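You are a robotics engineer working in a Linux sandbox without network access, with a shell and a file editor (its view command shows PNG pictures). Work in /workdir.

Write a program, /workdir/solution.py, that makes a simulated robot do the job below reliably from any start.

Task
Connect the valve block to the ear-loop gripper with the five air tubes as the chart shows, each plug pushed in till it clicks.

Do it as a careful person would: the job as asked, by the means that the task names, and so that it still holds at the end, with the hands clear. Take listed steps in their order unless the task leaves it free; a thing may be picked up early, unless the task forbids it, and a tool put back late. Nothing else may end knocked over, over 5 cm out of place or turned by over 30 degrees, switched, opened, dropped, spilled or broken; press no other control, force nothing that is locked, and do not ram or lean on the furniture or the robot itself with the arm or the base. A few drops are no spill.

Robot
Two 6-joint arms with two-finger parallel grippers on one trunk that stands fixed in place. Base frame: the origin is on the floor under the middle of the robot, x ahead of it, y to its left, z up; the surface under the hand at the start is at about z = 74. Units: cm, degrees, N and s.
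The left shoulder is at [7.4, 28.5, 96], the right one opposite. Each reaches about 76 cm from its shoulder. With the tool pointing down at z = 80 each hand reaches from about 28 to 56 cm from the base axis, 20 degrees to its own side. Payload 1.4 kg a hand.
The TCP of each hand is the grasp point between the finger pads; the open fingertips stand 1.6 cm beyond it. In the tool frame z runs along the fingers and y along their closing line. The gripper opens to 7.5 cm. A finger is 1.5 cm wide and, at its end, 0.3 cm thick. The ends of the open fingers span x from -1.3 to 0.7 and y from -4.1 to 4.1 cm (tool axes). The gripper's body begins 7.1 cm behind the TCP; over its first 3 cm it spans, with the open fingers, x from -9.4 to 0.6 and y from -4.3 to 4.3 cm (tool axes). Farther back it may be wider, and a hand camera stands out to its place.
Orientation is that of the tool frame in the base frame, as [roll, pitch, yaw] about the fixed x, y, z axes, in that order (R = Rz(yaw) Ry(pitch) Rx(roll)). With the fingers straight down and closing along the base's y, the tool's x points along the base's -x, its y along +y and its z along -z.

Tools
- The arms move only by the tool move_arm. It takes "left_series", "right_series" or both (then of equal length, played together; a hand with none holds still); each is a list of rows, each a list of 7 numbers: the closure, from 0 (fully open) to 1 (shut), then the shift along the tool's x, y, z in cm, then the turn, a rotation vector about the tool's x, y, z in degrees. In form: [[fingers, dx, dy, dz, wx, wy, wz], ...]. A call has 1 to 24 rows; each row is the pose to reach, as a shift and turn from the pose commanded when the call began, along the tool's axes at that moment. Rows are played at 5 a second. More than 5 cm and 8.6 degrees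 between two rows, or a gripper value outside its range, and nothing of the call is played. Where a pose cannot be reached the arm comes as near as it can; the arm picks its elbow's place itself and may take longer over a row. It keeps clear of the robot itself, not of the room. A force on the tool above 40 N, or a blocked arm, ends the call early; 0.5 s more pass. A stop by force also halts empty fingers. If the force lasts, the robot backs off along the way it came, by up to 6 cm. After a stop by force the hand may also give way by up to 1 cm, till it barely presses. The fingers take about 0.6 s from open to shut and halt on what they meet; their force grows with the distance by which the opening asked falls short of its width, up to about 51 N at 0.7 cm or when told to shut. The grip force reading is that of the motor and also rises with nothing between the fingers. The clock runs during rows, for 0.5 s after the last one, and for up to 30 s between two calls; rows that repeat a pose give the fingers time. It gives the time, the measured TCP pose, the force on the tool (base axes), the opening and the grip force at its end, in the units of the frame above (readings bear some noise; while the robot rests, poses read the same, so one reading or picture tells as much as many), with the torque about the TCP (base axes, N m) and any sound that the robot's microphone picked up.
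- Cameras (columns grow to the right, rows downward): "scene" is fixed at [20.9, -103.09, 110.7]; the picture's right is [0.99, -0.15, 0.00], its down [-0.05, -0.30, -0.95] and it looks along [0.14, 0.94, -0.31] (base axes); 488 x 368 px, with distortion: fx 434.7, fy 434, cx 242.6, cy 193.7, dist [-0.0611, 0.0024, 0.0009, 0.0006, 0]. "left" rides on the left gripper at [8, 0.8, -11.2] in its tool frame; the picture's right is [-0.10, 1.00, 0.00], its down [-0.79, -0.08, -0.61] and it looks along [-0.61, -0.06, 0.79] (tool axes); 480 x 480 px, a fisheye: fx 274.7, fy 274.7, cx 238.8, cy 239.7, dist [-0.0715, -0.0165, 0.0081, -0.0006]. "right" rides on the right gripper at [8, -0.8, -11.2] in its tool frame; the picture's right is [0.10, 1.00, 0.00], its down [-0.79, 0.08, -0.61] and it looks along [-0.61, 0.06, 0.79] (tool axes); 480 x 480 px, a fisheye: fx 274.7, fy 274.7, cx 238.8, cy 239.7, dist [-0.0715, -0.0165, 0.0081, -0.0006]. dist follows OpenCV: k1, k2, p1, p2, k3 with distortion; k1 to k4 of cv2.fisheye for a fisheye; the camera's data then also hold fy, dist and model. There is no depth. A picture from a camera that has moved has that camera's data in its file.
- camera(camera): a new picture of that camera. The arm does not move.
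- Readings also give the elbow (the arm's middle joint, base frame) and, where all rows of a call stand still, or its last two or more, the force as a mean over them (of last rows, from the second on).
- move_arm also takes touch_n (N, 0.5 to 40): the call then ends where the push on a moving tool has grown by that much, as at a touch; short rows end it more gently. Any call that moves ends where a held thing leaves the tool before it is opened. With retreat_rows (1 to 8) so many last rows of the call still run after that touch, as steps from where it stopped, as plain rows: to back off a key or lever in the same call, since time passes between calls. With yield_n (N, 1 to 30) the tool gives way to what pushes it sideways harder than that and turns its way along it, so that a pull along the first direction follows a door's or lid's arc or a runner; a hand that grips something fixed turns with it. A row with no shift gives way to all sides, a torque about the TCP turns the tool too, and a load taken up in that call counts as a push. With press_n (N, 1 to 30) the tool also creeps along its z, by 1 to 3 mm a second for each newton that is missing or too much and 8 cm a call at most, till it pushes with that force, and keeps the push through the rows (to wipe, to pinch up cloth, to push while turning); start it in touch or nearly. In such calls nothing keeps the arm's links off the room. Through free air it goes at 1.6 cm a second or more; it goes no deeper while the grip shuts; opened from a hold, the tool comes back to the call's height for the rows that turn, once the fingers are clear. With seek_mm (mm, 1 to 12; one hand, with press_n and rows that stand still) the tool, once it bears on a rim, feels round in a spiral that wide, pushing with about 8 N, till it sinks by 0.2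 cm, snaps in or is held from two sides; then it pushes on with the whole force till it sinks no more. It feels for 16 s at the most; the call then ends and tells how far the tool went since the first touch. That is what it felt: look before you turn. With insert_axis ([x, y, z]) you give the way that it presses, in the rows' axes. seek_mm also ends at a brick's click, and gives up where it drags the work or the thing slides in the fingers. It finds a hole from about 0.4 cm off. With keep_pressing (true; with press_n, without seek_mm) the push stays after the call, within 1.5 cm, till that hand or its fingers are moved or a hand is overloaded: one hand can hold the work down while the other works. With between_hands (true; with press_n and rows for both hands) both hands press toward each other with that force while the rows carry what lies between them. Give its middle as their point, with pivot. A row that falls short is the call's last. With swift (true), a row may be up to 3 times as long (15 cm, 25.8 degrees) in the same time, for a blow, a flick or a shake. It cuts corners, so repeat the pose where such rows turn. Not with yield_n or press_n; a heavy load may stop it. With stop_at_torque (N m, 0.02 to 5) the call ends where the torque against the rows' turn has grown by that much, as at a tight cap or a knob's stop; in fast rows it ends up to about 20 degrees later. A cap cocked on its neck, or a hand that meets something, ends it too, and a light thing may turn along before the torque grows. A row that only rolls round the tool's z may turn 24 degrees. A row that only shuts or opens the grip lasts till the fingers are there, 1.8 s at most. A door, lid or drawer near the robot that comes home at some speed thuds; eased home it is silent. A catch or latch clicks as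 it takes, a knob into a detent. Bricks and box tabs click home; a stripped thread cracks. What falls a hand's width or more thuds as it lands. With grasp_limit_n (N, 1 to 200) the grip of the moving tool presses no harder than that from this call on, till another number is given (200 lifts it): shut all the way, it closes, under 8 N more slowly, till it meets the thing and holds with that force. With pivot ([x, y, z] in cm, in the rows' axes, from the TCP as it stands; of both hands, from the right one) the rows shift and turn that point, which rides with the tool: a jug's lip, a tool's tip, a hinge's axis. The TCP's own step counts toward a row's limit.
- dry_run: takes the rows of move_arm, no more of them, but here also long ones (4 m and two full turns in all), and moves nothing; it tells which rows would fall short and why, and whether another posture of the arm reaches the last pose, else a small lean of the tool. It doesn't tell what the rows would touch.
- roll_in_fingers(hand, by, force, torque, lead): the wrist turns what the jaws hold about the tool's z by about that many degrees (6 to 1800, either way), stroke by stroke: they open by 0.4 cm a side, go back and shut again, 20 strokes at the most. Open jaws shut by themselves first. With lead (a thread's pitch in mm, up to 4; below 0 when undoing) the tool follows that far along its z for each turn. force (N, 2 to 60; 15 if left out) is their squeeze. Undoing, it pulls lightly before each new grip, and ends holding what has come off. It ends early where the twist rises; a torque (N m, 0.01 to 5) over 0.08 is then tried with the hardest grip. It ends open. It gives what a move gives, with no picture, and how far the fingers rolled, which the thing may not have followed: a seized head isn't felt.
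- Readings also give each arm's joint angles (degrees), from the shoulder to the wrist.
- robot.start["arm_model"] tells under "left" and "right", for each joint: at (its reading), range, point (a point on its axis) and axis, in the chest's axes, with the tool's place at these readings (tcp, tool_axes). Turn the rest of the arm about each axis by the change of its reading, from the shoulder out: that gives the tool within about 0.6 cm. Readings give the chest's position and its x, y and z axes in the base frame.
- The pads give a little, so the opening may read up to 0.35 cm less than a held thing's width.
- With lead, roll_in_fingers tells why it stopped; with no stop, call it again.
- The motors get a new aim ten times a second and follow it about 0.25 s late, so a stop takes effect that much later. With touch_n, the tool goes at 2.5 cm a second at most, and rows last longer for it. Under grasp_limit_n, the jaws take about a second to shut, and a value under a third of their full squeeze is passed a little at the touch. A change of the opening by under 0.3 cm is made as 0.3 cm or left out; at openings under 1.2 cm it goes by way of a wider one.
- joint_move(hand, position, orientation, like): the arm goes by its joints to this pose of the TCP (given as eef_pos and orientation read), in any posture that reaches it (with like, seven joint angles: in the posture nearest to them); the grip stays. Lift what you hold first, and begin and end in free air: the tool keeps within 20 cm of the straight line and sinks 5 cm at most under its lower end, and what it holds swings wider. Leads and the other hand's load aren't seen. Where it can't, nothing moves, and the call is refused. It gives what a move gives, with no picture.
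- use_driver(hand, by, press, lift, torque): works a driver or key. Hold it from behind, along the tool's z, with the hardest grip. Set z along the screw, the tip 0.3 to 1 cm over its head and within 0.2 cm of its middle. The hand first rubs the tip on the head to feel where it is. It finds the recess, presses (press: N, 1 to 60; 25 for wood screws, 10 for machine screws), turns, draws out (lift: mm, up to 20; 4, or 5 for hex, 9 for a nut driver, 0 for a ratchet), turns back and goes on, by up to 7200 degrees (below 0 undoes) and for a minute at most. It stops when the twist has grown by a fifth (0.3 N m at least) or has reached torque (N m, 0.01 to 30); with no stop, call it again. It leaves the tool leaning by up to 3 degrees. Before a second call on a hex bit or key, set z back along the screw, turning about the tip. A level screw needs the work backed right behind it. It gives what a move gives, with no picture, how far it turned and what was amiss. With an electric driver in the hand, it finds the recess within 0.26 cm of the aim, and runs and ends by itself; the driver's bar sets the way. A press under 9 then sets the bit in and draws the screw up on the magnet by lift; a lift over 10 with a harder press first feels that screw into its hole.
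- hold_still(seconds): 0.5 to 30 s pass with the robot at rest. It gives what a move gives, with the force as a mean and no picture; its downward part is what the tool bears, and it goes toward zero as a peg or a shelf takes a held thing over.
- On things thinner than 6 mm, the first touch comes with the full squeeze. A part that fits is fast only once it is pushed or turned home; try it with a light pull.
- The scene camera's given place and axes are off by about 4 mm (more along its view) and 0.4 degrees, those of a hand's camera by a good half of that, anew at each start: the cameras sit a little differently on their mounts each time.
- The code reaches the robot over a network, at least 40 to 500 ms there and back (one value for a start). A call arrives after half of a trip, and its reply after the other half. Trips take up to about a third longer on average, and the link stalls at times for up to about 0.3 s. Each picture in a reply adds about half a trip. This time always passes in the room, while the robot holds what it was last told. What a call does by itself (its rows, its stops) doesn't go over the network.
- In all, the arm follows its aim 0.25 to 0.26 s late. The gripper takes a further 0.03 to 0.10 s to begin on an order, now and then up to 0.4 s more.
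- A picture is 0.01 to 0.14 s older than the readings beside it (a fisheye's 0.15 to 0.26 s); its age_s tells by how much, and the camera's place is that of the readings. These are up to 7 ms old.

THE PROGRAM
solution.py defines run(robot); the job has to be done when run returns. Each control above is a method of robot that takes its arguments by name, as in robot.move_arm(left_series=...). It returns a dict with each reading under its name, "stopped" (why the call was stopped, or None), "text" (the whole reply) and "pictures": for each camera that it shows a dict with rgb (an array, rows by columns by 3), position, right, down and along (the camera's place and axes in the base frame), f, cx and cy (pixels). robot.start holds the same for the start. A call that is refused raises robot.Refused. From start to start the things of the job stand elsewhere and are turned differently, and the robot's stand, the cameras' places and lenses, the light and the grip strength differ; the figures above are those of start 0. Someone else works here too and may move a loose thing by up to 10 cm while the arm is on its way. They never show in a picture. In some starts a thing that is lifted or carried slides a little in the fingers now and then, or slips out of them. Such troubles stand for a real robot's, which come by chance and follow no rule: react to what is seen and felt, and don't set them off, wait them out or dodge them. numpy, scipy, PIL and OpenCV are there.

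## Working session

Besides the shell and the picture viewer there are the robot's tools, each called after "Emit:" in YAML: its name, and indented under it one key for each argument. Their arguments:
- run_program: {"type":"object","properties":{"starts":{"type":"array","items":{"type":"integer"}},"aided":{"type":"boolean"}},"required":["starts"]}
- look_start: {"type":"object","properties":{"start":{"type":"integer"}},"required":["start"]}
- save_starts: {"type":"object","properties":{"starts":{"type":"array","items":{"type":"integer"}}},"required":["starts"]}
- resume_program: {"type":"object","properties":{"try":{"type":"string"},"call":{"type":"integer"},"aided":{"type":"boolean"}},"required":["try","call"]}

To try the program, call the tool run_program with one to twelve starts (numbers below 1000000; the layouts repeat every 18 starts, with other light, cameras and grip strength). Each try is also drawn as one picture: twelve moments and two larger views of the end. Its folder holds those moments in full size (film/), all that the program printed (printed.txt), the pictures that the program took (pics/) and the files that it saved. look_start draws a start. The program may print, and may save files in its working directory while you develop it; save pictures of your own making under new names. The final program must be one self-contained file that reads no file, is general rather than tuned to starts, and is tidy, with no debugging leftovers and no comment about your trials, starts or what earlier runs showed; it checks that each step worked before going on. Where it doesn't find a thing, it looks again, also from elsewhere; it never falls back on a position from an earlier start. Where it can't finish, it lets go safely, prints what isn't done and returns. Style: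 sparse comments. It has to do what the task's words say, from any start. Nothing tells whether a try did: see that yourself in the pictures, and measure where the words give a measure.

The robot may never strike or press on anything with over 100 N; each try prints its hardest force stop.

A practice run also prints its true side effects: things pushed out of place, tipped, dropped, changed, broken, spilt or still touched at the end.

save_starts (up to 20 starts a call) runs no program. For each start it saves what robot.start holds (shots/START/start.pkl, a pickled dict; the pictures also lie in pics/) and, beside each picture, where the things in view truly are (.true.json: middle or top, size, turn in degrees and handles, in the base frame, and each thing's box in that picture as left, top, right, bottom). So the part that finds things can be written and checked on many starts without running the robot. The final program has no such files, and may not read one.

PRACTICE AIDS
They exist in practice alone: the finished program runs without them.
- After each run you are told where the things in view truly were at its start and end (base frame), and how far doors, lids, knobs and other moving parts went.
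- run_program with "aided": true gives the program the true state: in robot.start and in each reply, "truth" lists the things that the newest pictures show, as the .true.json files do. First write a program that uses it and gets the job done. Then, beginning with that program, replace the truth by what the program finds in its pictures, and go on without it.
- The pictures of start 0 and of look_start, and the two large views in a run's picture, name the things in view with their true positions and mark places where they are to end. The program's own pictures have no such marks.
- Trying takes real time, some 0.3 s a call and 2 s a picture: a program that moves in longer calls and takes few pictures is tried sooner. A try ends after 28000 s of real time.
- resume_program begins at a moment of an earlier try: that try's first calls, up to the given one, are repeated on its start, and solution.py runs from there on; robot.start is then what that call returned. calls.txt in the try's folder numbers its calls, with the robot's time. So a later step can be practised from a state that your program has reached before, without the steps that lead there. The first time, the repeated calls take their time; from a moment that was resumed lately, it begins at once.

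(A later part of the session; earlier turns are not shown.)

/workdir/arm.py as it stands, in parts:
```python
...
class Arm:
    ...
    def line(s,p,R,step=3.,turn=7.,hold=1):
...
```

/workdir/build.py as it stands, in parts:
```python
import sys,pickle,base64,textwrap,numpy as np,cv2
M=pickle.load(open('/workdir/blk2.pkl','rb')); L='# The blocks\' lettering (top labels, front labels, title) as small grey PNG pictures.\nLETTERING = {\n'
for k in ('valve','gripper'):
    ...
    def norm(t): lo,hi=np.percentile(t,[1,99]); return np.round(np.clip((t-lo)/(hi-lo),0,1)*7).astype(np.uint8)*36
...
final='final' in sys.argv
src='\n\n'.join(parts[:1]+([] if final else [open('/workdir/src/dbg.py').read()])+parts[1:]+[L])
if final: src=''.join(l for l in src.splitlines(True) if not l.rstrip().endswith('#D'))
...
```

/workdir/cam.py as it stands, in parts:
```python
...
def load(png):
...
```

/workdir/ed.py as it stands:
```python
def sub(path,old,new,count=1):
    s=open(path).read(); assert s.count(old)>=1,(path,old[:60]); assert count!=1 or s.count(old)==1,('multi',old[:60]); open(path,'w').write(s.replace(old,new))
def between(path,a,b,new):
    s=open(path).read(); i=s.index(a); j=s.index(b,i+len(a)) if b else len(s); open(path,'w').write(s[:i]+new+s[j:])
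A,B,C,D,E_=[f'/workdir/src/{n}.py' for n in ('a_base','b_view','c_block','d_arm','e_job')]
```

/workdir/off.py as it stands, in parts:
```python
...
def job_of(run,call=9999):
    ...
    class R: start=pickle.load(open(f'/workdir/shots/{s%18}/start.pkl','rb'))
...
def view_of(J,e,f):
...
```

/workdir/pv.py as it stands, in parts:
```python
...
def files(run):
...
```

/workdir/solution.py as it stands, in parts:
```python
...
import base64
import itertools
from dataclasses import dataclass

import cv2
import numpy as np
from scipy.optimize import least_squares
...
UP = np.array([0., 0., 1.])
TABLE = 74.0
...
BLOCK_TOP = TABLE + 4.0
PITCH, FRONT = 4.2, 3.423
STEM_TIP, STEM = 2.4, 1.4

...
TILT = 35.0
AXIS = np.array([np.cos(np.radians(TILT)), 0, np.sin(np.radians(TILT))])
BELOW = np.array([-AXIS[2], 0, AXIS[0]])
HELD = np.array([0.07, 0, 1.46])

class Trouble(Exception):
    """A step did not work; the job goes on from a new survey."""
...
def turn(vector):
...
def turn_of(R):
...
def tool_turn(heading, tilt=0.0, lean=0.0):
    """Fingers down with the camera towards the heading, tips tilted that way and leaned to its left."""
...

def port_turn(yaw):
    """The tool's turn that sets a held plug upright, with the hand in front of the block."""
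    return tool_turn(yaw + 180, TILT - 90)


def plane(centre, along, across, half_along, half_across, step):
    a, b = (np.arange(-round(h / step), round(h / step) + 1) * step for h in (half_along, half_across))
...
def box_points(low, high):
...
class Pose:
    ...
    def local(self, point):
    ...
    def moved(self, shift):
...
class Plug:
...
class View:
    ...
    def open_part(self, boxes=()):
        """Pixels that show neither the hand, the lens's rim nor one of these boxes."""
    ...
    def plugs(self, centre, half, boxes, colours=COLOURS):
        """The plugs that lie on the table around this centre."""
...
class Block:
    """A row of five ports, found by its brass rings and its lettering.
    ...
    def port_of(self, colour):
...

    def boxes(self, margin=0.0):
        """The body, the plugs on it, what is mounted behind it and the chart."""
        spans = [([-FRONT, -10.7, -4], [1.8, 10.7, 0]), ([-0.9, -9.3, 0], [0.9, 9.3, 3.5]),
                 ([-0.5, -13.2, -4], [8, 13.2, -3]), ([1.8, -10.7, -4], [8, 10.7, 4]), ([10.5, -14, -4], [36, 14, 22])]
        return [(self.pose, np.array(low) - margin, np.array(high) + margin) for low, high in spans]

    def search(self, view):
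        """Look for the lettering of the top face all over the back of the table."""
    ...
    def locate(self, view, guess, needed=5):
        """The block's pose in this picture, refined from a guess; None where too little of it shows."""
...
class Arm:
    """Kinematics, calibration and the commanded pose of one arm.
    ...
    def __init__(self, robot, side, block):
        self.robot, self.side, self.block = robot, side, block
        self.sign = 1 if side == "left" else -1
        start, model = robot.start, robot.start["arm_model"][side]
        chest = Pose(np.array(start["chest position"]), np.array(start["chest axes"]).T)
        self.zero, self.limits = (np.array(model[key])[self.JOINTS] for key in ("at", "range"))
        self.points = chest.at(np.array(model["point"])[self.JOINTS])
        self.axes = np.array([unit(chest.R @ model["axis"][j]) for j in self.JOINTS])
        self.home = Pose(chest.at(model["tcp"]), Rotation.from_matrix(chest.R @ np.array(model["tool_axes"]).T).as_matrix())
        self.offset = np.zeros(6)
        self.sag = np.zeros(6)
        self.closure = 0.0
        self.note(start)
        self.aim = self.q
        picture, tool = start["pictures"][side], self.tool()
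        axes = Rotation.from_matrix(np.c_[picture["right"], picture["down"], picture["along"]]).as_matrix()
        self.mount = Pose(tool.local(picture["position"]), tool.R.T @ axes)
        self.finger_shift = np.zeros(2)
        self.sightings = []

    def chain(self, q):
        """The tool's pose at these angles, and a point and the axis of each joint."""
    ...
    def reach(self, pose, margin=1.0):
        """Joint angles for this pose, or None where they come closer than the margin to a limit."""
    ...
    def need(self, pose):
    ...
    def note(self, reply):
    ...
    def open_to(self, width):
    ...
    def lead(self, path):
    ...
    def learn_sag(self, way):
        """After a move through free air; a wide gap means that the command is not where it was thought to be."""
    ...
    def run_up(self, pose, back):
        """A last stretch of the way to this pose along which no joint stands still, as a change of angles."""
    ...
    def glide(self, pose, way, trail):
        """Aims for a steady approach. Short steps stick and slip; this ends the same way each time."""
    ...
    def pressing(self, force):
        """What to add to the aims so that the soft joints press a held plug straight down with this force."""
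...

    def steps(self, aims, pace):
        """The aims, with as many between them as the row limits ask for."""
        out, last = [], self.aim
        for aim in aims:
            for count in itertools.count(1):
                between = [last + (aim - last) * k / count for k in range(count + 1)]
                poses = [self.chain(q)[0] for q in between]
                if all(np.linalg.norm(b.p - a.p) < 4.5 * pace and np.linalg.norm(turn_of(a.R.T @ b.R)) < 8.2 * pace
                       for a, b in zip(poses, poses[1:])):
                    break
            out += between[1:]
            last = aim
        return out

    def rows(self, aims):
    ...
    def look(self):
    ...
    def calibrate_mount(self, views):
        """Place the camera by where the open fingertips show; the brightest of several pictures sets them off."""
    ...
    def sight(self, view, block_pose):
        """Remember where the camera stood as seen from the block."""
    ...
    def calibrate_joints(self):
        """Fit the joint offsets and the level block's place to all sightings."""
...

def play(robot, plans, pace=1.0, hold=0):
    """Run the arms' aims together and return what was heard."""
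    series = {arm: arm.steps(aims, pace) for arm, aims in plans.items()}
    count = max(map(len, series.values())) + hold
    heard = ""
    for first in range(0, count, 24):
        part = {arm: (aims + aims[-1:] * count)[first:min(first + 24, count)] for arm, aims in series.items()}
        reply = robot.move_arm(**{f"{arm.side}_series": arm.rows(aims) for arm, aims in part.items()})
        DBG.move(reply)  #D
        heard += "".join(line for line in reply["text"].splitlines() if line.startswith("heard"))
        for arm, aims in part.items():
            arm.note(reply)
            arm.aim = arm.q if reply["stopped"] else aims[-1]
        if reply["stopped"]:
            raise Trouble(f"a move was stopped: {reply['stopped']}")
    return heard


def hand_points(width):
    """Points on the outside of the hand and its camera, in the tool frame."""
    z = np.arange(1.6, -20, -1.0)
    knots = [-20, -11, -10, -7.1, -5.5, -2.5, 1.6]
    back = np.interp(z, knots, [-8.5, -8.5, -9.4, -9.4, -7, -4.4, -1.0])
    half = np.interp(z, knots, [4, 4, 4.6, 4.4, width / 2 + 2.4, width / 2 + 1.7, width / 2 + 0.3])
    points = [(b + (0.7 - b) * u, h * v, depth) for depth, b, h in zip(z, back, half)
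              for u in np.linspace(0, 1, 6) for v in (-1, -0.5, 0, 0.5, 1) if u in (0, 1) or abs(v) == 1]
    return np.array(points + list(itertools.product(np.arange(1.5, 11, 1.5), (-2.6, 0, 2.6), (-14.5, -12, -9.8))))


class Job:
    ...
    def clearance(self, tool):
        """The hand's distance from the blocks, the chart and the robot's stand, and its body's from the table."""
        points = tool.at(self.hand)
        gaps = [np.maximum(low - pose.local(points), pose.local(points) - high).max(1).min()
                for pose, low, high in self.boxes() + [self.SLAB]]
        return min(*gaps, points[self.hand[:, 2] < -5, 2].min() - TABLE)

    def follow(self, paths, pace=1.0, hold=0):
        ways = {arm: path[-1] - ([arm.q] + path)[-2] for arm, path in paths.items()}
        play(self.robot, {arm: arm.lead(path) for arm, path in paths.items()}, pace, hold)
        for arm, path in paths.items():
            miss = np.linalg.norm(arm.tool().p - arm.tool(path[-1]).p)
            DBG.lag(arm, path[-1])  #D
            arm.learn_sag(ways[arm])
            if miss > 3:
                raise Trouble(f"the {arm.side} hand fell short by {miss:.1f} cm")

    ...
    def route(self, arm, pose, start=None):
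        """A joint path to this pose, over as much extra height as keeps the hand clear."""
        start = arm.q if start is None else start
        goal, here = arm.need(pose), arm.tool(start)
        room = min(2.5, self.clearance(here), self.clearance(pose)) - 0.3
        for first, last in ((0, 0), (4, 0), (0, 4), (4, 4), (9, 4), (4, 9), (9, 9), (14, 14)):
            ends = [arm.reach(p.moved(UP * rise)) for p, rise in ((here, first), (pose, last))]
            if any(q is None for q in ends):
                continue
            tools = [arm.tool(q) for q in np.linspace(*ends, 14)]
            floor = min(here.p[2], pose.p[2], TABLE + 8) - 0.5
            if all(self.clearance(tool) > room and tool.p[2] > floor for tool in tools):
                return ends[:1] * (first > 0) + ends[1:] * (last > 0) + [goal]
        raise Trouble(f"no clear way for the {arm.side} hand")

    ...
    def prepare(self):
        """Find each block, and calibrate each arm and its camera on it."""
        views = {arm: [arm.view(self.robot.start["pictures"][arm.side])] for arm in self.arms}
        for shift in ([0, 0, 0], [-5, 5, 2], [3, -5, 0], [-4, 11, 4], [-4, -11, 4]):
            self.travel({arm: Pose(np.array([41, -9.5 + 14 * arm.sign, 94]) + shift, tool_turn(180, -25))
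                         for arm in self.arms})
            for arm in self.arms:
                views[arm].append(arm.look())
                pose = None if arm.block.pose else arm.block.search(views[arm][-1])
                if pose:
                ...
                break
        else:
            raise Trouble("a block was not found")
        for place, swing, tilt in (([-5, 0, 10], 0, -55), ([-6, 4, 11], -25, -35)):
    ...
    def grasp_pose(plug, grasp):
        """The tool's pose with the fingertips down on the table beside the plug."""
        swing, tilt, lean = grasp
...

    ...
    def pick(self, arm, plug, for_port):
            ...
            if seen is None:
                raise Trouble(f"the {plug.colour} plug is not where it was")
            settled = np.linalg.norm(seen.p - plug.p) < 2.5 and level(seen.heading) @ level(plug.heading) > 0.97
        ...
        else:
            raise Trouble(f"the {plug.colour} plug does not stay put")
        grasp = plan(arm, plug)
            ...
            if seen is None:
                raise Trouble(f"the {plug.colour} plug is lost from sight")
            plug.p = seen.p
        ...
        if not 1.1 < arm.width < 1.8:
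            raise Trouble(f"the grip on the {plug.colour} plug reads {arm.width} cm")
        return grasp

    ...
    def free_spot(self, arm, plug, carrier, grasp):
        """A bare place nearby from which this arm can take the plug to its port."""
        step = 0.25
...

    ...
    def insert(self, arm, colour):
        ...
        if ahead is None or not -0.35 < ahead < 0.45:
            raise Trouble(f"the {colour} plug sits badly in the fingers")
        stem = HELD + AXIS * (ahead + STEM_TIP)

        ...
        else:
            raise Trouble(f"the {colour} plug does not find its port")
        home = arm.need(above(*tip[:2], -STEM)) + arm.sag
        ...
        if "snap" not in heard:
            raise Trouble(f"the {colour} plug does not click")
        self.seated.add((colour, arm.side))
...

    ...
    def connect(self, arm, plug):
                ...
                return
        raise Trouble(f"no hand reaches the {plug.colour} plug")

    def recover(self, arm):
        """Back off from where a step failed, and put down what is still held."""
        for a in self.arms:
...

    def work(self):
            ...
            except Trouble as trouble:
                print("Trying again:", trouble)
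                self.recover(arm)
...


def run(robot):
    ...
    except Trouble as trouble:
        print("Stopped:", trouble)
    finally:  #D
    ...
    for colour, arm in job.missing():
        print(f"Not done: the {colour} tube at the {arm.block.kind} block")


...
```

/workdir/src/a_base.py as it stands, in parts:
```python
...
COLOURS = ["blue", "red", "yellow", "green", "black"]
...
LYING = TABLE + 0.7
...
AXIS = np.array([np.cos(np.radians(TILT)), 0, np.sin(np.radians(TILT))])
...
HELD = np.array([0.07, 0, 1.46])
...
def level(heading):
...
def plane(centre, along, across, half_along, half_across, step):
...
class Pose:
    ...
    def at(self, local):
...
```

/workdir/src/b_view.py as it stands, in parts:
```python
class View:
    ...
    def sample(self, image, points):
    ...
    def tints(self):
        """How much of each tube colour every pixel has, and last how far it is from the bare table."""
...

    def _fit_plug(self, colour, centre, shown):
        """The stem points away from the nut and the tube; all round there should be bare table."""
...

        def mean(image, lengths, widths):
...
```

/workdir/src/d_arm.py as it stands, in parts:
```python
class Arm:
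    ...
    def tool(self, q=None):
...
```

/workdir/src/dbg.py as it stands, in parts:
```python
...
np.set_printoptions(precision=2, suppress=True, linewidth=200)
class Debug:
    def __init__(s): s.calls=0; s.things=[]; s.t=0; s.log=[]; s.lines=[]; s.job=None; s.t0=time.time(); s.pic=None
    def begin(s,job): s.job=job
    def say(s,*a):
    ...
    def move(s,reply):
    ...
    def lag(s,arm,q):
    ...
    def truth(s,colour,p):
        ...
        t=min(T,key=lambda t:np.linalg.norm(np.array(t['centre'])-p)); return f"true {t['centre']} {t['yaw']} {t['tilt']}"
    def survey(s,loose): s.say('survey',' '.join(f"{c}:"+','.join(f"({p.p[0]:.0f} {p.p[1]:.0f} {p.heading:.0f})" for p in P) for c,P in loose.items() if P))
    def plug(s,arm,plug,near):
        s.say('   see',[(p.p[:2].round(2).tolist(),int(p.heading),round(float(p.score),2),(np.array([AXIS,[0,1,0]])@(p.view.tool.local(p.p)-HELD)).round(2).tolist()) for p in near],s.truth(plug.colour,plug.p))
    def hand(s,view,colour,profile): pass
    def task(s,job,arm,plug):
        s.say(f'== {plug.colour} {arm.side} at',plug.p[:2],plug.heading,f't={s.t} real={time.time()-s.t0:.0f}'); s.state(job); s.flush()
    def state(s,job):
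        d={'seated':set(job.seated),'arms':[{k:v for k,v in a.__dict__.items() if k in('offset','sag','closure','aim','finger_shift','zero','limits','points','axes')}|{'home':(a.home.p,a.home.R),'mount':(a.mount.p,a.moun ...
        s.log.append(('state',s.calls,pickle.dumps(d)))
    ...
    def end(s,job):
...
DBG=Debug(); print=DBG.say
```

View /workdir/v/a.png

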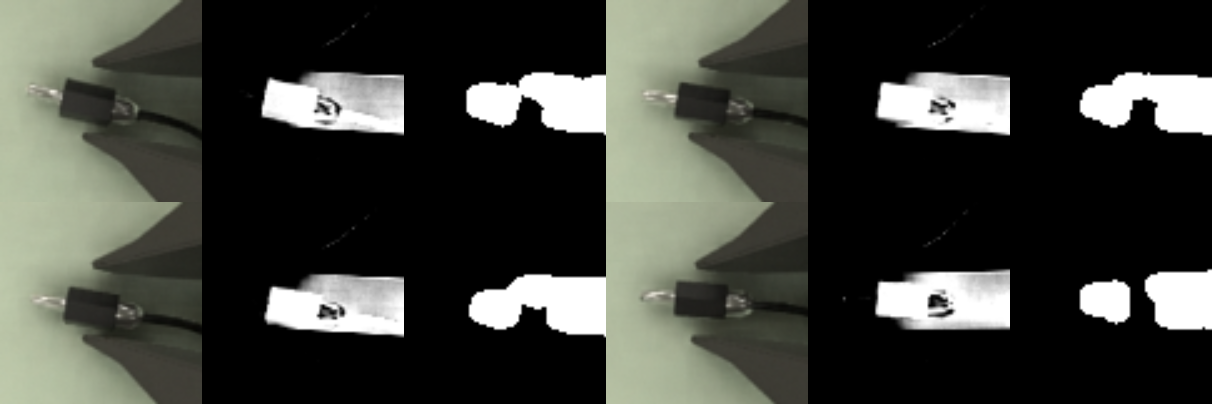

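```bash
cd /workdir && cp -r src src_009 && python3 - <<'E'
from ed import *
# --- view: edge tracker
sub(B,'''    def _fit_plug(self, colour, centre, shown):''','''    def front_shift(self, colour, centre, along, across):
        """How far the front of a plug's body is from where a body at this centre would end, along and across."""
        step = 0.05
        tint = self.sample(self.tints()[COLOURS.index(colour)], plane(centre + along, along, across, 2.0, 1.9, step))
        s, t = np.abs(np.mgrid[-10:11, -20:21] * step - [[[0.5]], [[0]]])
        body, rim = (s > 0.52) & (t < 0.72), np.where(s < 0.48, (t > 0.3) & (t < 0.8), t > 0.87)
        match = cv2.matchTemplate(tint, np.float32(body / body.sum() - rim / rim.sum()), cv2.TM_CCORR)
        best = np.argwhere(match > match.max() - 0.02).mean(0)
        DBG.front = match.max()  #D
        return (best - (np.array(match.shape) - 1) / 2) * step if match.max() > 0.4 else None

    def _fit_plug(self, colour, centre, shown):''')
E
python3 build.py >/dev/null; cat > t8.py <<'E'
from off import *
import re,sys
for run in ('009_start0','009_start1','009_start2'):
    L=open(f'runs/{run}/log.txt').read().splitlines(); F={e[1]:(e,f) for e,f in files(run)}; J=job_of(run); out=[];o2=[]
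    for l in L:
        m=re.match(r'\[(\d+)\] == (\w+) \w+ at \[.*\] ([\d.]+)',l)
        if m: col=m[2]; first=True; continue
        m=re.match(r'\[(\d+)\]\s+see (\[.*\]) true',l)
        if m:
            c=int(m[1]); S=eval(m[2]); arm,v=view_of(J,*F[c])
            if first: first=False; last=S[0]; continue
            a=level(last[1]); b=level(last[1]+90); p=np.r_[last[0],LYING]
            if v.tool.R[:,0]@a<0: a=-a
            sh=v.front_shift(col,p,a,b)
            if S and sh is not None:
                d=np.r_[S[0][0],LYING]-p; out.append((c,col,sh[0]-d@a,sh[1]-d@b,DBG.front)); last=(S[0][0],last[1])
            else: print(run,c,col,S,sh,DBG.front)
        m=re.match(r'\[(\d+)\]\s+held ([-\d.]+)',l)
        if m:
            arm,v=view_of(J,*F[int(m[1])]); sh=v.front_shift(col,v.tool.at(HELD),v.tool.R@AXIS,v.tool.R[:,1]); o2.append(f"{col[:3]} {float(m[2]):.2f} {sh} {DBG.front:.2f}")
    A=np.array([o[2:] for o in out]); print(run,len(A),A.mean(0),A.std(0),A.min(0)); print([(o[0],o[1],np.round(o[2:],2).tolist()) for o in out if max(abs(o[2]),abs(o[3]))>0.25]); print('; '.join(o2))
E
python3 t8.py
```

```text
009_start0 289 black [] [0.64 0.1 ] 0.9560918
009_start0 299 black [] [0.3  0.12] 0.9542956
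009_start0 309 black [] [0.5  0.15] 0.944992
009_start0 36 [0.05 0.   0.91] [0.06 0.04 0.03] [-0.04 -0.09  0.85]
[]
gre 0.23 [0.23 0.  ] 0.90; gre 0.08 [0.05 0.05] 0.91; bla -0.02 [0.   0.05] 0.91; red 0.03 [ 0.   -0.03] 0.91; red 0.12 [0.12 0.  ] 0.92; bla 0.43 [0.4  0.05] 0.99; bla 0.18 [0.18 0.03] 0.94; bla 0.03 [-0.03 -0.05] 0.93; bla 0.38 [0.38 0.  ] 0.94; blu 0.23 [ 0.22 -0.01] 0.92
009_start1 21 [ 0.03 -0.01  0.9 ] [0.07 0.04 0.02] [-0.05 -0.11  0.86]
[]
gre 0.28 [ 0.25 -0.03] 0.89; gre -0.07 [-0.08  0.05] 0.89; bla 0.12 [0.12 0.02] 0.94; bla 0.23 [ 0.19 -0.02] 0.91; red 0.28 [0.25 0.05] 0.93; red -0.07 [-0.08 -0.05] 0.90; yel -0.12 [-0.13  0.04] 0.86; yel 0.03 [0.03 0.08] 0.93; blu 0.08 [0.06 0.05] 0.93; blu 0.08 [0.08 0.03] 0.92
009_start2 34 [0.03 0.02 0.89] [0.05 0.03 0.04] [-0.11 -0.03  0.78]
[]
red 0.08 [ 0.08 -0.01] 0.90; red 0.18 [0.17 0.01] 0.93; bla -0.02 [-0.03 -0.1 ] 0.89; bla 0.28 [ 0.25 -0.03] 0.96; blu 0.03 [-0.02  0.04] 0.90; blu 0.03 [ 0.02 -0.04] 0.92; gre -0.07 [-0.1  -0.05] 0.92; gre 0.12 [ 0.12 -0.03] 0.94
```

```bash
cd /workdir && python3 - <<'E'
from ed import *
sub(A,'''import itertools
from dataclasses import dataclass
''','''import itertools
from collections import Counter
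from contextlib import suppress
from dataclasses import dataclass
''')
sub(A,'''def port_turn(yaw):
    """The tool's turn that sets a held plug upright, with the hand in front of the block."""
    return tool_turn(yaw + 180, TILT - 90)


''','')
sub(A,'''BELOW = np.array([-AXIS[2], 0, AXIS[0]])
''','')
sub(A,'''PITCH, FRONT = 4.2, 3.423
''','''STAND = 17.2
PITCH, FRONT = 4.2, 3.423
''')
sub(C,'''    def boxes(self, margin=0.0):''','''    def order(self):
        """From the inner port outwards, so that no tube comes to lie across a port that is still empty."""
        return sorted(COLOURS, key=lambda colour: self.port_of(colour)[1], reverse=self.kind == "gripper")

    def boxes(self, margin=0.0):''')
sub(D,'''    def steps(self, aims, pace):''','''    def strongest_push(self):
        """Beyond this force the aim would lie in the robot's stand, or so far off that the arm counts as blocked."""
        here = self.chain(self.q)[0]
        for force in range(12, 30):
            aim = self.chain(self.q + self.pressing(force + 1))[0]
            if aim.at(self.mount.p)[0] < STAND + 2.1 or np.linalg.norm(turn_of(aim.R @ here.R.T)) > 39.5:
                return force
        return 30

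    def steps(self, aims, pace):''')
between(D,'def play(robot, plans','def hand_points','''class Port:
    """A port as the arm's camera sees it. Offsets count from its mouth, in the block's axes."""

    def __init__(self, arm, colour):
        self.arm, self.place, self.frame = arm, arm.block.port_of(colour), arm.block.pose
        self.colour = colour  #D

    def measure(self, point):
        """The offset of this point of the tool."""
        view, block = self.arm.look(), self.arm.block
        self.frame = block.locate(view, self.frame) or block.locate(view, block.pose) or self.frame
        DBG.port(self, view, point)  #D
        return self.frame.local(view.tool.at(point)) - self.place

    def pose(self, point, offset, tilt=TILT):
        """The tool's pose, in front of the block, that brings this point of it to this offset."""
        R = self.frame.R @ tool_turn(180, tilt - 90)
        return Pose(self.frame.at(self.place + offset) - R @ point, R)


''')
sub(D,'''        self.sightings = []
''','''        self.sightings = []
        self.fits = [0.15]
''')
sub('src/dbg.py','''    def hand(s,view,colour,profile): pass
''','''    def port(s,port,view,point):
        tip=port.frame.local(view.tool.at(point))-port.place
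        sh=view.front_shift(port.colour,view.tool.at(HELD),view.tool.R@AXIS,view.tool.R[:,1])
        s.say('   tip',tip,'held',sh,round(float(s.front),2),'w',port.arm.width,'m',int(port.arm.block.quality[0]),s.truth(port.colour,view.tool.p))
''')
sub('src/dbg.py',"'finger_shift','zero'","'finger_shift','fits','zero'")
between('src/dbg.py','    def survey(s,loose)','    def plug','''    def survey(s,loose): s.say('survey',' '.join(f"{p.colour[:3]}({p.p[0]:.0f} {p.p[1]:.0f} {p.heading:.0f})" for p in sorted(loose,key=lambda p:(p.colour,-p.p[1]))))
''')
E
cat > src/e_job.py <<'E'
class Job:
    SLAB = (Pose(np.zeros(3), np.eye(3)), np.array([-20, -43, 79.5]), np.array([STAND, 43, 86]))
    OPENING = 2.7

    def __init__(self, robot):
        self.robot = robot
        self.arms = [Arm(robot, "left", Block("valve")), Arm(robot, "right", Block("gripper"))]
        self.reset()  #D

    def reset(self):  #D
        self.hand = hand_points(self.OPENING)
        self.seated, self.failures = set(), Counter()
        self.views, self.loose = [], []
        self.holding = None
        self.heard = ""

    # ---- moving

    def play(self, plans, pace=1.0, hold=0):
        """Run the arms' aims together."""
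        series = {arm: arm.steps(aims, pace) for arm, aims in plans.items()}
        count = max(map(len, series.values())) + hold
        for first in range(0, count, 24):
            part = {arm: (aims + aims[-1:] * count)[first:min(first + 24, count)] for arm, aims in series.items()}
            try:
                reply = self.robot.move_arm(**{f"{arm.side}_series": arm.rows(aims) for arm, aims in part.items()})
            except self.robot.Refused as refusal:
                raise Trouble(f"a move was refused: {refusal}")
            DBG.move(reply)  #D
            self.heard += "".join(line for line in reply["text"].splitlines() if line.startswith("heard"))
            for arm, aims in part.items():
                arm.note(reply)
                arm.aim = arm.q if reply["stopped"] else aims[-1]
            if reply["stopped"]:
                raise Trouble(f"a move was stopped: {reply['stopped']}")

    def boxes(self, margin=0.0):
        return [box for arm in self.arms if arm.block.pose for box in arm.block.boxes(margin)]

    def clearance(self, tool):
        """The hand's distance from the blocks, the chart and the robot's stand, and its body's from the table."""
        points = tool.at(self.hand)
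        gaps = [np.maximum(low - pose.local(points), pose.local(points) - high).max(1).min()
                for pose, low, high in self.boxes() + [self.SLAB]]
        return min(*gaps, points[self.hand[:, 2] < -5, 2].min() - TABLE)

    def follow(self, paths, pace=1.0):
        ways = {arm: path[-1] - ([arm.q] + path)[-2] for arm, path in paths.items()}
        self.play({arm: arm.lead(path) for arm, path in paths.items()}, pace)
        for arm, path in paths.items():
            miss = np.linalg.norm(arm.tool().p - arm.tool(path[-1]).p)
            DBG.lag(arm, path[-1])  #D
            arm.learn_sag(ways[arm])
            if miss > 3:
                raise Trouble(f"the {arm.side} hand fell short by {miss:.1f} cm")

    def go(self, arm, *poses):
        self.follow({arm: [arm.need(pose) for pose in poses]}, 0.7)

    def route(self, arm, pose):
        """A joint path to this pose, over as much extra height as keeps the hand clear, or else by the perch."""
        goal, here = arm.need(pose), arm.tool()
        room = min(2.5, self.clearance(here), self.clearance(pose)) - 0.3
        floor = min(here.p[2], pose.p[2], TABLE + 8) - 0.5
        rises = ((0, 0), (4, 0), (0, 4), (4, 4), (9, 4), (4, 9), (9, 9), (14, 14))
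        for via, (first, last) in itertools.product(([], [self.perch(arm)]), rises):
            stops = [here.moved(UP * first)] * (first > 0) + via + [pose.moved(UP * last)] * (last > 0)
            path = [arm.reach(stop) for stop in stops] + [goal]
            if all(q is not None for q in path):
                tools = (arm.tool(q) for a, b in zip([arm.q] + path, path) for q in np.linspace(a, b, 10))
                if all(self.clearance(tool) > room and tool.p[2] > floor for tool in tools):
                    return path
        raise Trouble(f"no clear way for the {arm.side} hand")

    def travel(self, goals):
        self.follow({arm: self.route(arm, pose) for arm, pose in goals.items()})

    def grip(self, arm, width):
        arm.open_to(width)
        self.play({arm: [arm.aim]}, hold=3)

    @staticmethod
    def perch(arm, shift=(0, 0, 0)):
        return Pose(np.array([34, -6 + 28 * arm.sign, 99.]) + shift, tool_turn(180))

    # ---- finding the blocks

    def prepare(self):
        """Find each block, and calibrate each arm and its camera on it."""
        views = {arm: [arm.view(self.robot.start["pictures"][arm.side])] for arm in self.arms}
        for shift in ([0, 0, 0], [-5, 5, 2], [3, -5, 0], [-4, 11, 4], [-4, -11, 4]):
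            self.travel({arm: Pose(np.array([41, -9.5 + 14 * arm.sign, 94]) + shift, tool_turn(180, -25))
                         for arm in self.arms})
            for arm in self.arms:
                views[arm].append(arm.look())
                pose = None if arm.block.pose else arm.block.search(views[arm][-1])
                if pose:
                    arm.sight(views[arm][-1], pose)
                    arm.block.pose = pose
                    arm.calibrate_joints()
            if all(arm.block.pose for arm in self.arms):
                break
        else:
            raise Trouble("a block was not found")
        for place, swing, tilt in (([-5, 0, 10], 0, -55), ([-6, 4, 11], -25, -35)):
            self.travel({arm: Pose(arm.block.pose.at(np.multiply(place, [1, arm.sign, 1])),
                                   tool_turn(arm.block.pose.yaw + 180 + swing * arm.sign, tilt)) for arm in self.arms})
            for arm in self.arms:
                view = arm.look()
                views[arm].append(view)
                pose = arm.block.locate(view, arm.block.pose, 8) or arm.block.search(view)
                if pose:
                    arm.sight(view, pose)
                    arm.calibrate_joints()
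        for arm in self.arms:
            arm.calibrate_mount(views[arm])
            arm.calibrate_joints()

    # ---- finding the plugs

    def missing(self):
        return [(colour, arm) for arm in self.arms for colour in arm.block.order() if (colour, arm.side) not in self.seated]

    def find(self, colour, arm):
        """Survey the table for the end of this tube that goes to this arm's block, from several places if need be."""
        self.views, self.loose = [], []
        ends = sum(c == colour for c, _ in self.missing())
        for shift in ([0, 0, 0], [9, -9, -2], [-4, 9, -2], [13, 8, 0]):
            goals = {a: self.perch(a, np.multiply(shift, [1, a.sign, 1])) for a in self.arms}
            goals = {a: pose for a, pose in goals.items() if np.linalg.norm(a.tool().p - pose.p) > 2}
            for a in goals:
                a.open_to(self.OPENING)
            if goals:
                self.travel(goals)
            self.views += [a.look() for a in self.arms]
            seen = [plug for view in self.views[-2:] for plug in view.plugs([36, view.tool.p[1]], (24, 34), self.boxes(0.5))]
            for plug in sorted(seen, key=lambda plug: np.linalg.norm(plug.p - plug.view.camera.p) / 100 - plug.score):
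                if plug.score > 0.62 and all(p.colour != plug.colour or np.linalg.norm(plug.p - p.p) > 4 for p in self.loose):
                    self.loose.append(plug)
            DBG.survey(self.loose)  #D
            same = [plug for plug in self.loose if plug.colour == colour][:ends]
            outer = max(same, key=lambda plug: plug.p[1] * arm.sign, default=None)
            if len(same) == ends or outer and level(outer.heading)[1] * arm.sign > 0.7:
                return outer
        raise Trouble(f"the {colour} plug for the {arm.block.kind} block is not to be seen")

    def refind(self, arm, plug):
        view = arm.look()
        near = view.plugs(plug.p, (13, 13), self.boxes(0.2), [plug.colour])
        for other in near:
            if np.linalg.norm(other.p - plug.p) < 2 and abs((other.heading - plug.heading) % 360 - 180) < 30 \
                    and other.score < 0.62:
                other.heading += 180
        DBG.plug(arm, plug, near)  #D
        return min(near, key=lambda other: np.linalg.norm(other.p - plug.p), default=None)

    # ---- picking

    @staticmethod
    def grasp_pose(plug, grasp):
        """The tool's pose with the fingertips down on the table beside the plug."""
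        swing, tilt, lean = grasp
        R = tool_turn(plug.heading + swing, tilt, lean)
        tips = box_points([-1.0, -Job.OPENING / 2 - 0.2, 1.6], [0.7, Job.OPENING / 2 + 0.2, 1.6]) @ R.T
        p = plug.p - R @ HELD
        if tilt != TILT or lean:
            p = p + R[:, 2] * (TABLE - p[2] - tips[:, 2].min()) / R[2, 2]
        return Pose(p, R)

    @staticmethod
    def hover(pose):
        return pose.moved(1.5 * UP - 5 * pose.R[:, 2])

    def feasible(self, arm, plug, grasp, margin=1.0):
        pose = self.grasp_pose(plug, grasp)
        poses = (pose, self.hover(pose))
        return all(self.clearance(p) > 0.6 * margin for p in poses) and \
            all(arm.reach(p, 4 * margin) is not None for p in poses)

    def port_grasp(self, arm, plug, margin=1.0):
        return next((g for g in ((swing, TILT, 0) for swing in (0, 10, -10, 18, -18))
                     if self.feasible(arm, plug, g, margin)), None)

    def any_grasp(self, arm, plug):
        options = itertools.product((0, 15, -15, 30, -30, 45, -45), (0, 180), (0, 18, -18, TILT), (0, 12, -12, 24, -24))
        options = sorted(options, key=lambda o: abs(o[0]) + o[1] / 9 + abs(o[2] - 10) / 3 + 1.5 * abs(o[3]))
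        return next((g for g in ((swing + flip, tilt, lean) for swing, flip, tilt, lean in options)
                     if self.feasible(arm, plug, g)), None)

    def crowded(self, plug):
        """Whether another tube or plug lies under this one or where the tilted fingers go."""
        view, frame = plug.view, Pose(plug.p, turn(UP * plug.heading))
        others = np.max([t for c, t in zip(COLOURS, view.tints()) if c != plug.colour], 0) * view.open_part(self.boxes(0.2))
        grid = plane(np.array([-0.3, 0, -0.45]), [1, 0, 0], [0, 1, 0], 2.2, 1.5, 0.1)
        s, t = np.abs(grid[..., 0]), np.abs(grid[..., 1])
        foreign = (view.sample(others, frame.at(grid)) > 0.6) & ((t > 1.0) | ((s > 1.2) & (t > 0.7)))
        neighbours = [frame.local(other.p) for other in self.loose if other.colour != plug.colour]
        print("   foreign", foreign.sum(), [n[:2] for n in neighbours if np.linalg.norm(n) < 8])  #D
        return foreign.sum() > 25 or any(-7.5 < s < 1.5 and abs(t) < 2.6 for s, t, _ in neighbours)

    def approach(self, arm, plug, plan):
        """Hover over the plug, following it where it was moved. Returns the grasp, or None where there is none."""
        arm.open_to(self.OPENING)
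        for _ in range(4):
            grasp = plan(arm, plug)
            if grasp is None:
                return None
            self.travel({arm: self.hover(self.grasp_pose(plug, grasp))})
            seen = self.refind(arm, plug)
            if seen is None:
                raise Trouble(f"the {plug.colour} plug is not where it was")
            settled = np.linalg.norm(seen.p - plug.p) < 2.5 and level(seen.heading) @ level(plug.heading) > 0.97
            plug.p, plug.heading, plug.view = seen.p, seen.heading, seen.view
            if settled:
                return plan(arm, plug)
        raise Trouble(f"the {plug.colour} plug does not stay put")

    def straddle(self, arm, plug, grasp, exact):
        """Lower the open fingers round the plug; returns whether they came to rest in the right place."""
        back = UP if exact else -self.grasp_pose(plug, grasp).R[:, 2]
        way = arm.run_up(self.grasp_pose(plug, grasp), 2.4 * back)
        trail, height = arm.trail(way), 1.5
        axes = turn(UP * (plug.heading + 180 * round(grasp[0] / 180))).T[:2]
        for _ in range(6):
            self.play({arm: arm.glide(self.grasp_pose(plug, grasp).moved(height * back), way, trail)}, 0.7)
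            shift = arm.look().front_shift(plug.colour, plug.p, *axes)
            if shift is None:
                raise Trouble(f"the {plug.colour} plug is lost from sight")
            plug.p = plug.p + shift @ axes
            error = self.grasp_pose(plug, grasp).p - arm.tool().p
            print("   glide", height, shift, round(float(DBG.front), 2), "err", axes @ error, error[2].round(2), DBG.truth(plug.colour, plug.p))  #D
            if height > 0:
                trail = arm.aim - arm.q
                height = -0.5 if np.linalg.norm(error + height * back) < 1.2 else height
            elif np.all(np.abs(axes @ error) < [0.25 if exact else 0.6, 0.5]):
                return True
        return False

    def pick(self, arm, plug, for_port):
        """Take the plug and lift it; returns False where this hand cannot take it so."""
        grasp = self.approach(arm, plug, self.port_grasp if for_port else self.any_grasp)
        if grasp is None or (for_port and self.crowded(plug)):
            return False
        ready = self.straddle(arm, plug, grasp, for_port)
        pose = self.grasp_pose(plug, grasp)
        if ready:
            self.holding = arm, plug, grasp
            self.grip(arm, 0)
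            print("   width", arm.width, arm.tool().p - pose.p, grasp)  #D
        self.go(arm, pose.moved(1.5 * UP), self.hover(pose))
        if ready:
            self.check_grip()
        return ready

    def check_grip(self):
        arm, plug, _ = self.holding
        if not 1.05 < arm.width < 1.8:
            raise Trouble(f"the grip on the {plug.colour} plug reads {arm.width} cm")

    # ---- laying down

    def free_spot(self, arm, plug, carrier, grasp):
        """A bare place nearby from which this arm can take the plug to its port."""
        step = 0.25
        grid = plane(np.array([34., -10., TABLE + 0.3]), [1, 0, 0], [0, 1, 0], 22, 52, step)
        bare, nearest = np.zeros(grid.shape[:2], np.uint8), np.full(grid.shape[:2], np.inf)
        for view in self.views:
            distance = np.linalg.norm(grid - view.camera.p, axis=2)
            use = (view.sample(view.open_part(self.boxes()), grid) > 0.9) & (distance < nearest)
            bare[use], nearest[use] = view.sample(view.tints()[-1], grid)[use] < 0.8, distance[use]
        room = cv2.distanceTransform(bare, cv2.DIST_L2, 5) * step
        room = cv2.erode(room, np.ones((1, 17), np.uint8))
        inwards = np.maximum(0, (plug.p[1] - grid[..., 1]) * arm.sign)
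        cost = np.linalg.norm(grid - plug.p, axis=2) + inwards + 12 * np.maximum(0, 3.5 - room) + 100 * (room < 2)
        for other in self.arms:
            if (plug.colour, other.side) in self.seated:
                port = other.block.pose.at(other.block.port_of(plug.colour))
                cost += 10 * np.maximum(0, np.linalg.norm(grid - port, axis=2) - 44)
        places, cost = grid[::6, ::6].reshape(-1, 3), cost[::6, ::6].ravel()
        # A bent tube turns its plug back to where it pointed, so that heading should be in reach there too.
        for headings, count in (([plug.heading], 60), ([], 300)):
            for k in np.argsort(cost)[:count]:
                spot, *sprung = (Plug(plug.colour, np.r_[places[k, :2], LYING], heading, 1, None)
                                 for heading in [90 * arm.sign] + headings)
                if self.feasible(arm, spot, (0, TILT, 0), 2.5) and self.feasible(carrier, spot, grasp) \
                        and all(self.port_grasp(arm, other, 1.5) for other in sprung):
                    return spot
        return None

    def lay_down(self, arm, anywhere=True):
        """Lay the held plug on a free spot, for this arm to take, or else back where it was."""
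        carrier, plug, grasp = self.holding
        grasp = (180 * round(grasp[0] / 180), *grasp[1:])
        spot = anywhere and self.free_spot(arm, plug, carrier, grasp)
        pose = self.grasp_pose(spot, grasp) if spot else self.grasp_pose(plug, self.holding[2])
        print("   lay", pose.p, bool(spot))  #D
        self.travel({carrier: self.hover(pose)})
        self.play({carrier: carrier.lead([carrier.need(pose.moved(UP * h)) for h in (1.3, 0)])}, 0.5)
        self.grip(carrier, self.OPENING)
        self.holding = None
        self.go(carrier, pose.moved(1.5 * UP), self.hover(pose))

    # ---- plugging in

    def push(self, arm, pose):
        """Press the plug home, harder and harder; returns whether it clicked."""
        home, limit, clicks = arm.need(pose) + arm.sag, arm.strongest_push(), self.heard.count("snap")
        with suppress(Trouble):
            for force in [*range(15, limit, 5), limit]:
                self.play({arm: [home + arm.pressing(force)]}, 0.5, 2)
                print("   push", force, "of", limit, arm.tool().p - arm.tool(home).p)  #D
                if self.heard.count("snap") > clicks:
                    break
        self.play({arm: [home]}, 0.8, 1)
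        return self.heard.count("snap") > clicks

    def push_from_above(self, arm, port, gap):
        """Take the standing plug higher up and more steeply: that clears tubes on the block and gives more force."""
        edge = np.array([0.1, 0, 1.6])
        for tilt in (60, 52, 44, TILT):
            height = 0.85 + 0.6 * np.cos(np.radians(tilt))
            if all(arm.reach(port.pose(edge, [0, 0, z], tilt), 3) is not None for z in (0, 6)):
                break
        print("   regrip", tilt, gap)  #D
        self.grip(arm, self.OPENING)
        self.go(arm, port.pose(edge, [0, 0, gap + height + 1], tilt))
        way = arm.run_up(port.pose(edge, [0, 0, height], tilt), 2.0 * UP)
        trail = arm.trail(way)
        port.measure(edge)
        for _ in range(3):
            self.play({arm: arm.glide(port.pose(edge, [0, 0, gap + height], tilt), way, trail)}, 0.7)
            trail = arm.aim - arm.q
            if np.abs(port.measure(edge) - [0, 0, gap + height]).max() < 0.3:
                break
        self.grip(arm, 0)
        self.check_grip()
        return self.push(arm, port.pose(edge, [0, 0, height], tilt))

    def insert(self, arm, colour):
        view, port = arm.look(), Port(arm, colour)
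        shift = view.front_shift(colour, view.tool.at(HELD), view.tool.R @ AXIS, view.tool.R[:, 1])
        print("   held", shift)  #D
        if shift is None or not -0.35 < shift[0] < 0.45:
            raise Trouble(f"the {colour} plug sits badly in the fingers")
        stem = HELD + AXIS * (shift[0] + STEM_TIP)
        self.travel({arm: port.pose(stem, [-1, 0, 5])})
        port.measure(stem)
        way = arm.run_up(port.pose(stem, [0, 0, 0]), 2.4 * UP)
        trail = arm.trail(way)
        # How deep the plug sits in the fingers does not show; each miss makes the depths near it less likely.
        depths = np.arange(-1, 1.05, 0.05)
        odds = np.exp(-((depths - np.median(arm.fits)) / 0.5) ** 2)
        for _ in range(9):
            depth = depths[odds.argmax()]
            self.play({arm: arm.glide(port.pose(stem, [depth, 0, 0.8]), way, trail)}, 0.7)
            self.check_grip()
            port.measure(stem)
            trail = arm.aim - arm.q
            aims = arm.glide(port.pose(stem, [depth, 0, -0.45]), way, trail)
            self.play({arm: aims + [aims[-1] + arm.pressing(force) for force in (0, 1.5, 3, 4)]}, 0.7)
            tip = port.measure(stem)
            odds *= 1 - 0.9 * np.exp(-((depths - tip[0]) / 0.22) ** 2 - (tip[1] / 0.22) ** 2)
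            if tip[2] < -0.28:
                clicked = self.push(arm, port.pose(stem, [*tip[:2], -STEM]))
                tip = port.measure(stem)
                if clicked or tip[2] < -0.75:
                    break
            self.play({arm: [aims[-1]]}, 0.7)
        else:
            raise Trouble(f"the {colour} plug does not find its port")
        arm.fits.append(tip[0])
        clicked = clicked and not DBG.force_regrip  #D
        if not (clicked or self.push_from_above(arm, port, max(0.2, tip[2] + STEM))):
            raise Trouble(f"the {colour} plug does not click")
        self.seated.add((colour, arm.side))
        self.holding = None
        self.grip(arm, self.OPENING)
        self.go(arm, *(arm.tool().moved(port.frame.R @ way) for way in ([-2.5, 0, 1], [-6, 0, 8])))

    # ---- the whole job

    def connect(self, arm, plug):
        if self.pick(arm, plug, True):
            self.insert(arm, plug.colour)
            return
        for carrier in sorted(self.arms, key=lambda a: a is not arm):
            if self.pick(carrier, plug, False):
                self.lay_down(arm)
                return
        raise Trouble(f"no hand reaches the {plug.colour} plug")

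    def recover(self, arm):
        """Back off from where a step failed, and put down what is still held."""
        for a in self.arms:
            low = a.tool()
            if low.p[2] < BLOCK_TOP + 6:
                raised = next((q for q in (a.reach(low.moved(UP * h)) for h in (4, 3, 2)) if q is not None), a.q)
                with suppress(Trouble):
                    for force in (0, 4, 8, 12, 16):
                        self.play({a: [raised + a.sag - a.pressing(force)]}, 0.5, 1)
                        if a.tool().p[2] > low.p[2] + 1.6:
                            break
                    self.play({a: [raised + a.sag]}, 0.5, 1)
        for anywhere in (True, False):
            if self.holding and self.holding[0].width > 0.15:
                with suppress(Trouble):
                    self.lay_down(arm, anywhere)
        if self.holding:
            with suppress(Trouble):
                self.grip(self.holding[0], self.OPENING)
            self.holding = None

    def next_plug(self):
        """The valve block first, each block in its order; a plug that keeps failing gives way to the others."""
        queues = [[pair for pair in self.missing() if pair[1] is arm] for arm in self.arms]
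        ranked = [(self.failures[pair] // 3 + 2 * (k > 0), pair) for queue in queues for k, pair in enumerate(queue)
                  if self.failures[pair] < 9]
        return min(ranked, key=lambda entry: entry[0])[1] if ranked else None

    def work(self):
        self.prepare()
        while pair := self.next_plug():
            colour, arm = pair
            self.failures[pair] += 1
            if sum(self.failures.values()) > DBG.rounds: break  #D
            try:
                plug = self.find(colour, arm)
                DBG.task(self, arm, plug)  #D
                self.connect(arm, plug)
            except Trouble as trouble:
                print("Trying again:", trouble)
                self.recover(arm)
        self.travel({arm: self.perch(arm) for arm in self.arms})
        [arm.look() for arm in self.arms]  #D


def run(robot):
    job = Job(robot)
    DBG.begin(job)  #D
    try:
        job.work()
    except Trouble as trouble:
        print("Stopped:", trouble)
    finally:  #D
        DBG.end(job)  #D
    for colour, arm in job.missing():
        print(f"Not done: the {colour} tube at the {arm.block.kind} block")
E
python3 - <<'E'
from ed import *
sub('src/dbg.py',"class Debug:\n","class Debug:\n    rounds=22; force_regrip=False; front=0\n")
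E
python3 build.py && python3 -c "
import pickle
from solution import *
from builtins import print
class R: start=pickle.load(open('shots/2/start.pkl','rb'))
J=Job(R); print([(c,a.side) for c,a in J.missing()], J.next_plug())"
```

```text
59531 6434
[('black', 'left'), ('green', 'left'), ('yellow', 'left'), ('red', 'left'), ('blue', 'left'), ('red', 'right'), ('blue', 'right'), ('black', 'right'), ('yellow', 'right'), ('green', 'right')] ('black', <solution.Arm object at 0x7ff39c22b620>)
```

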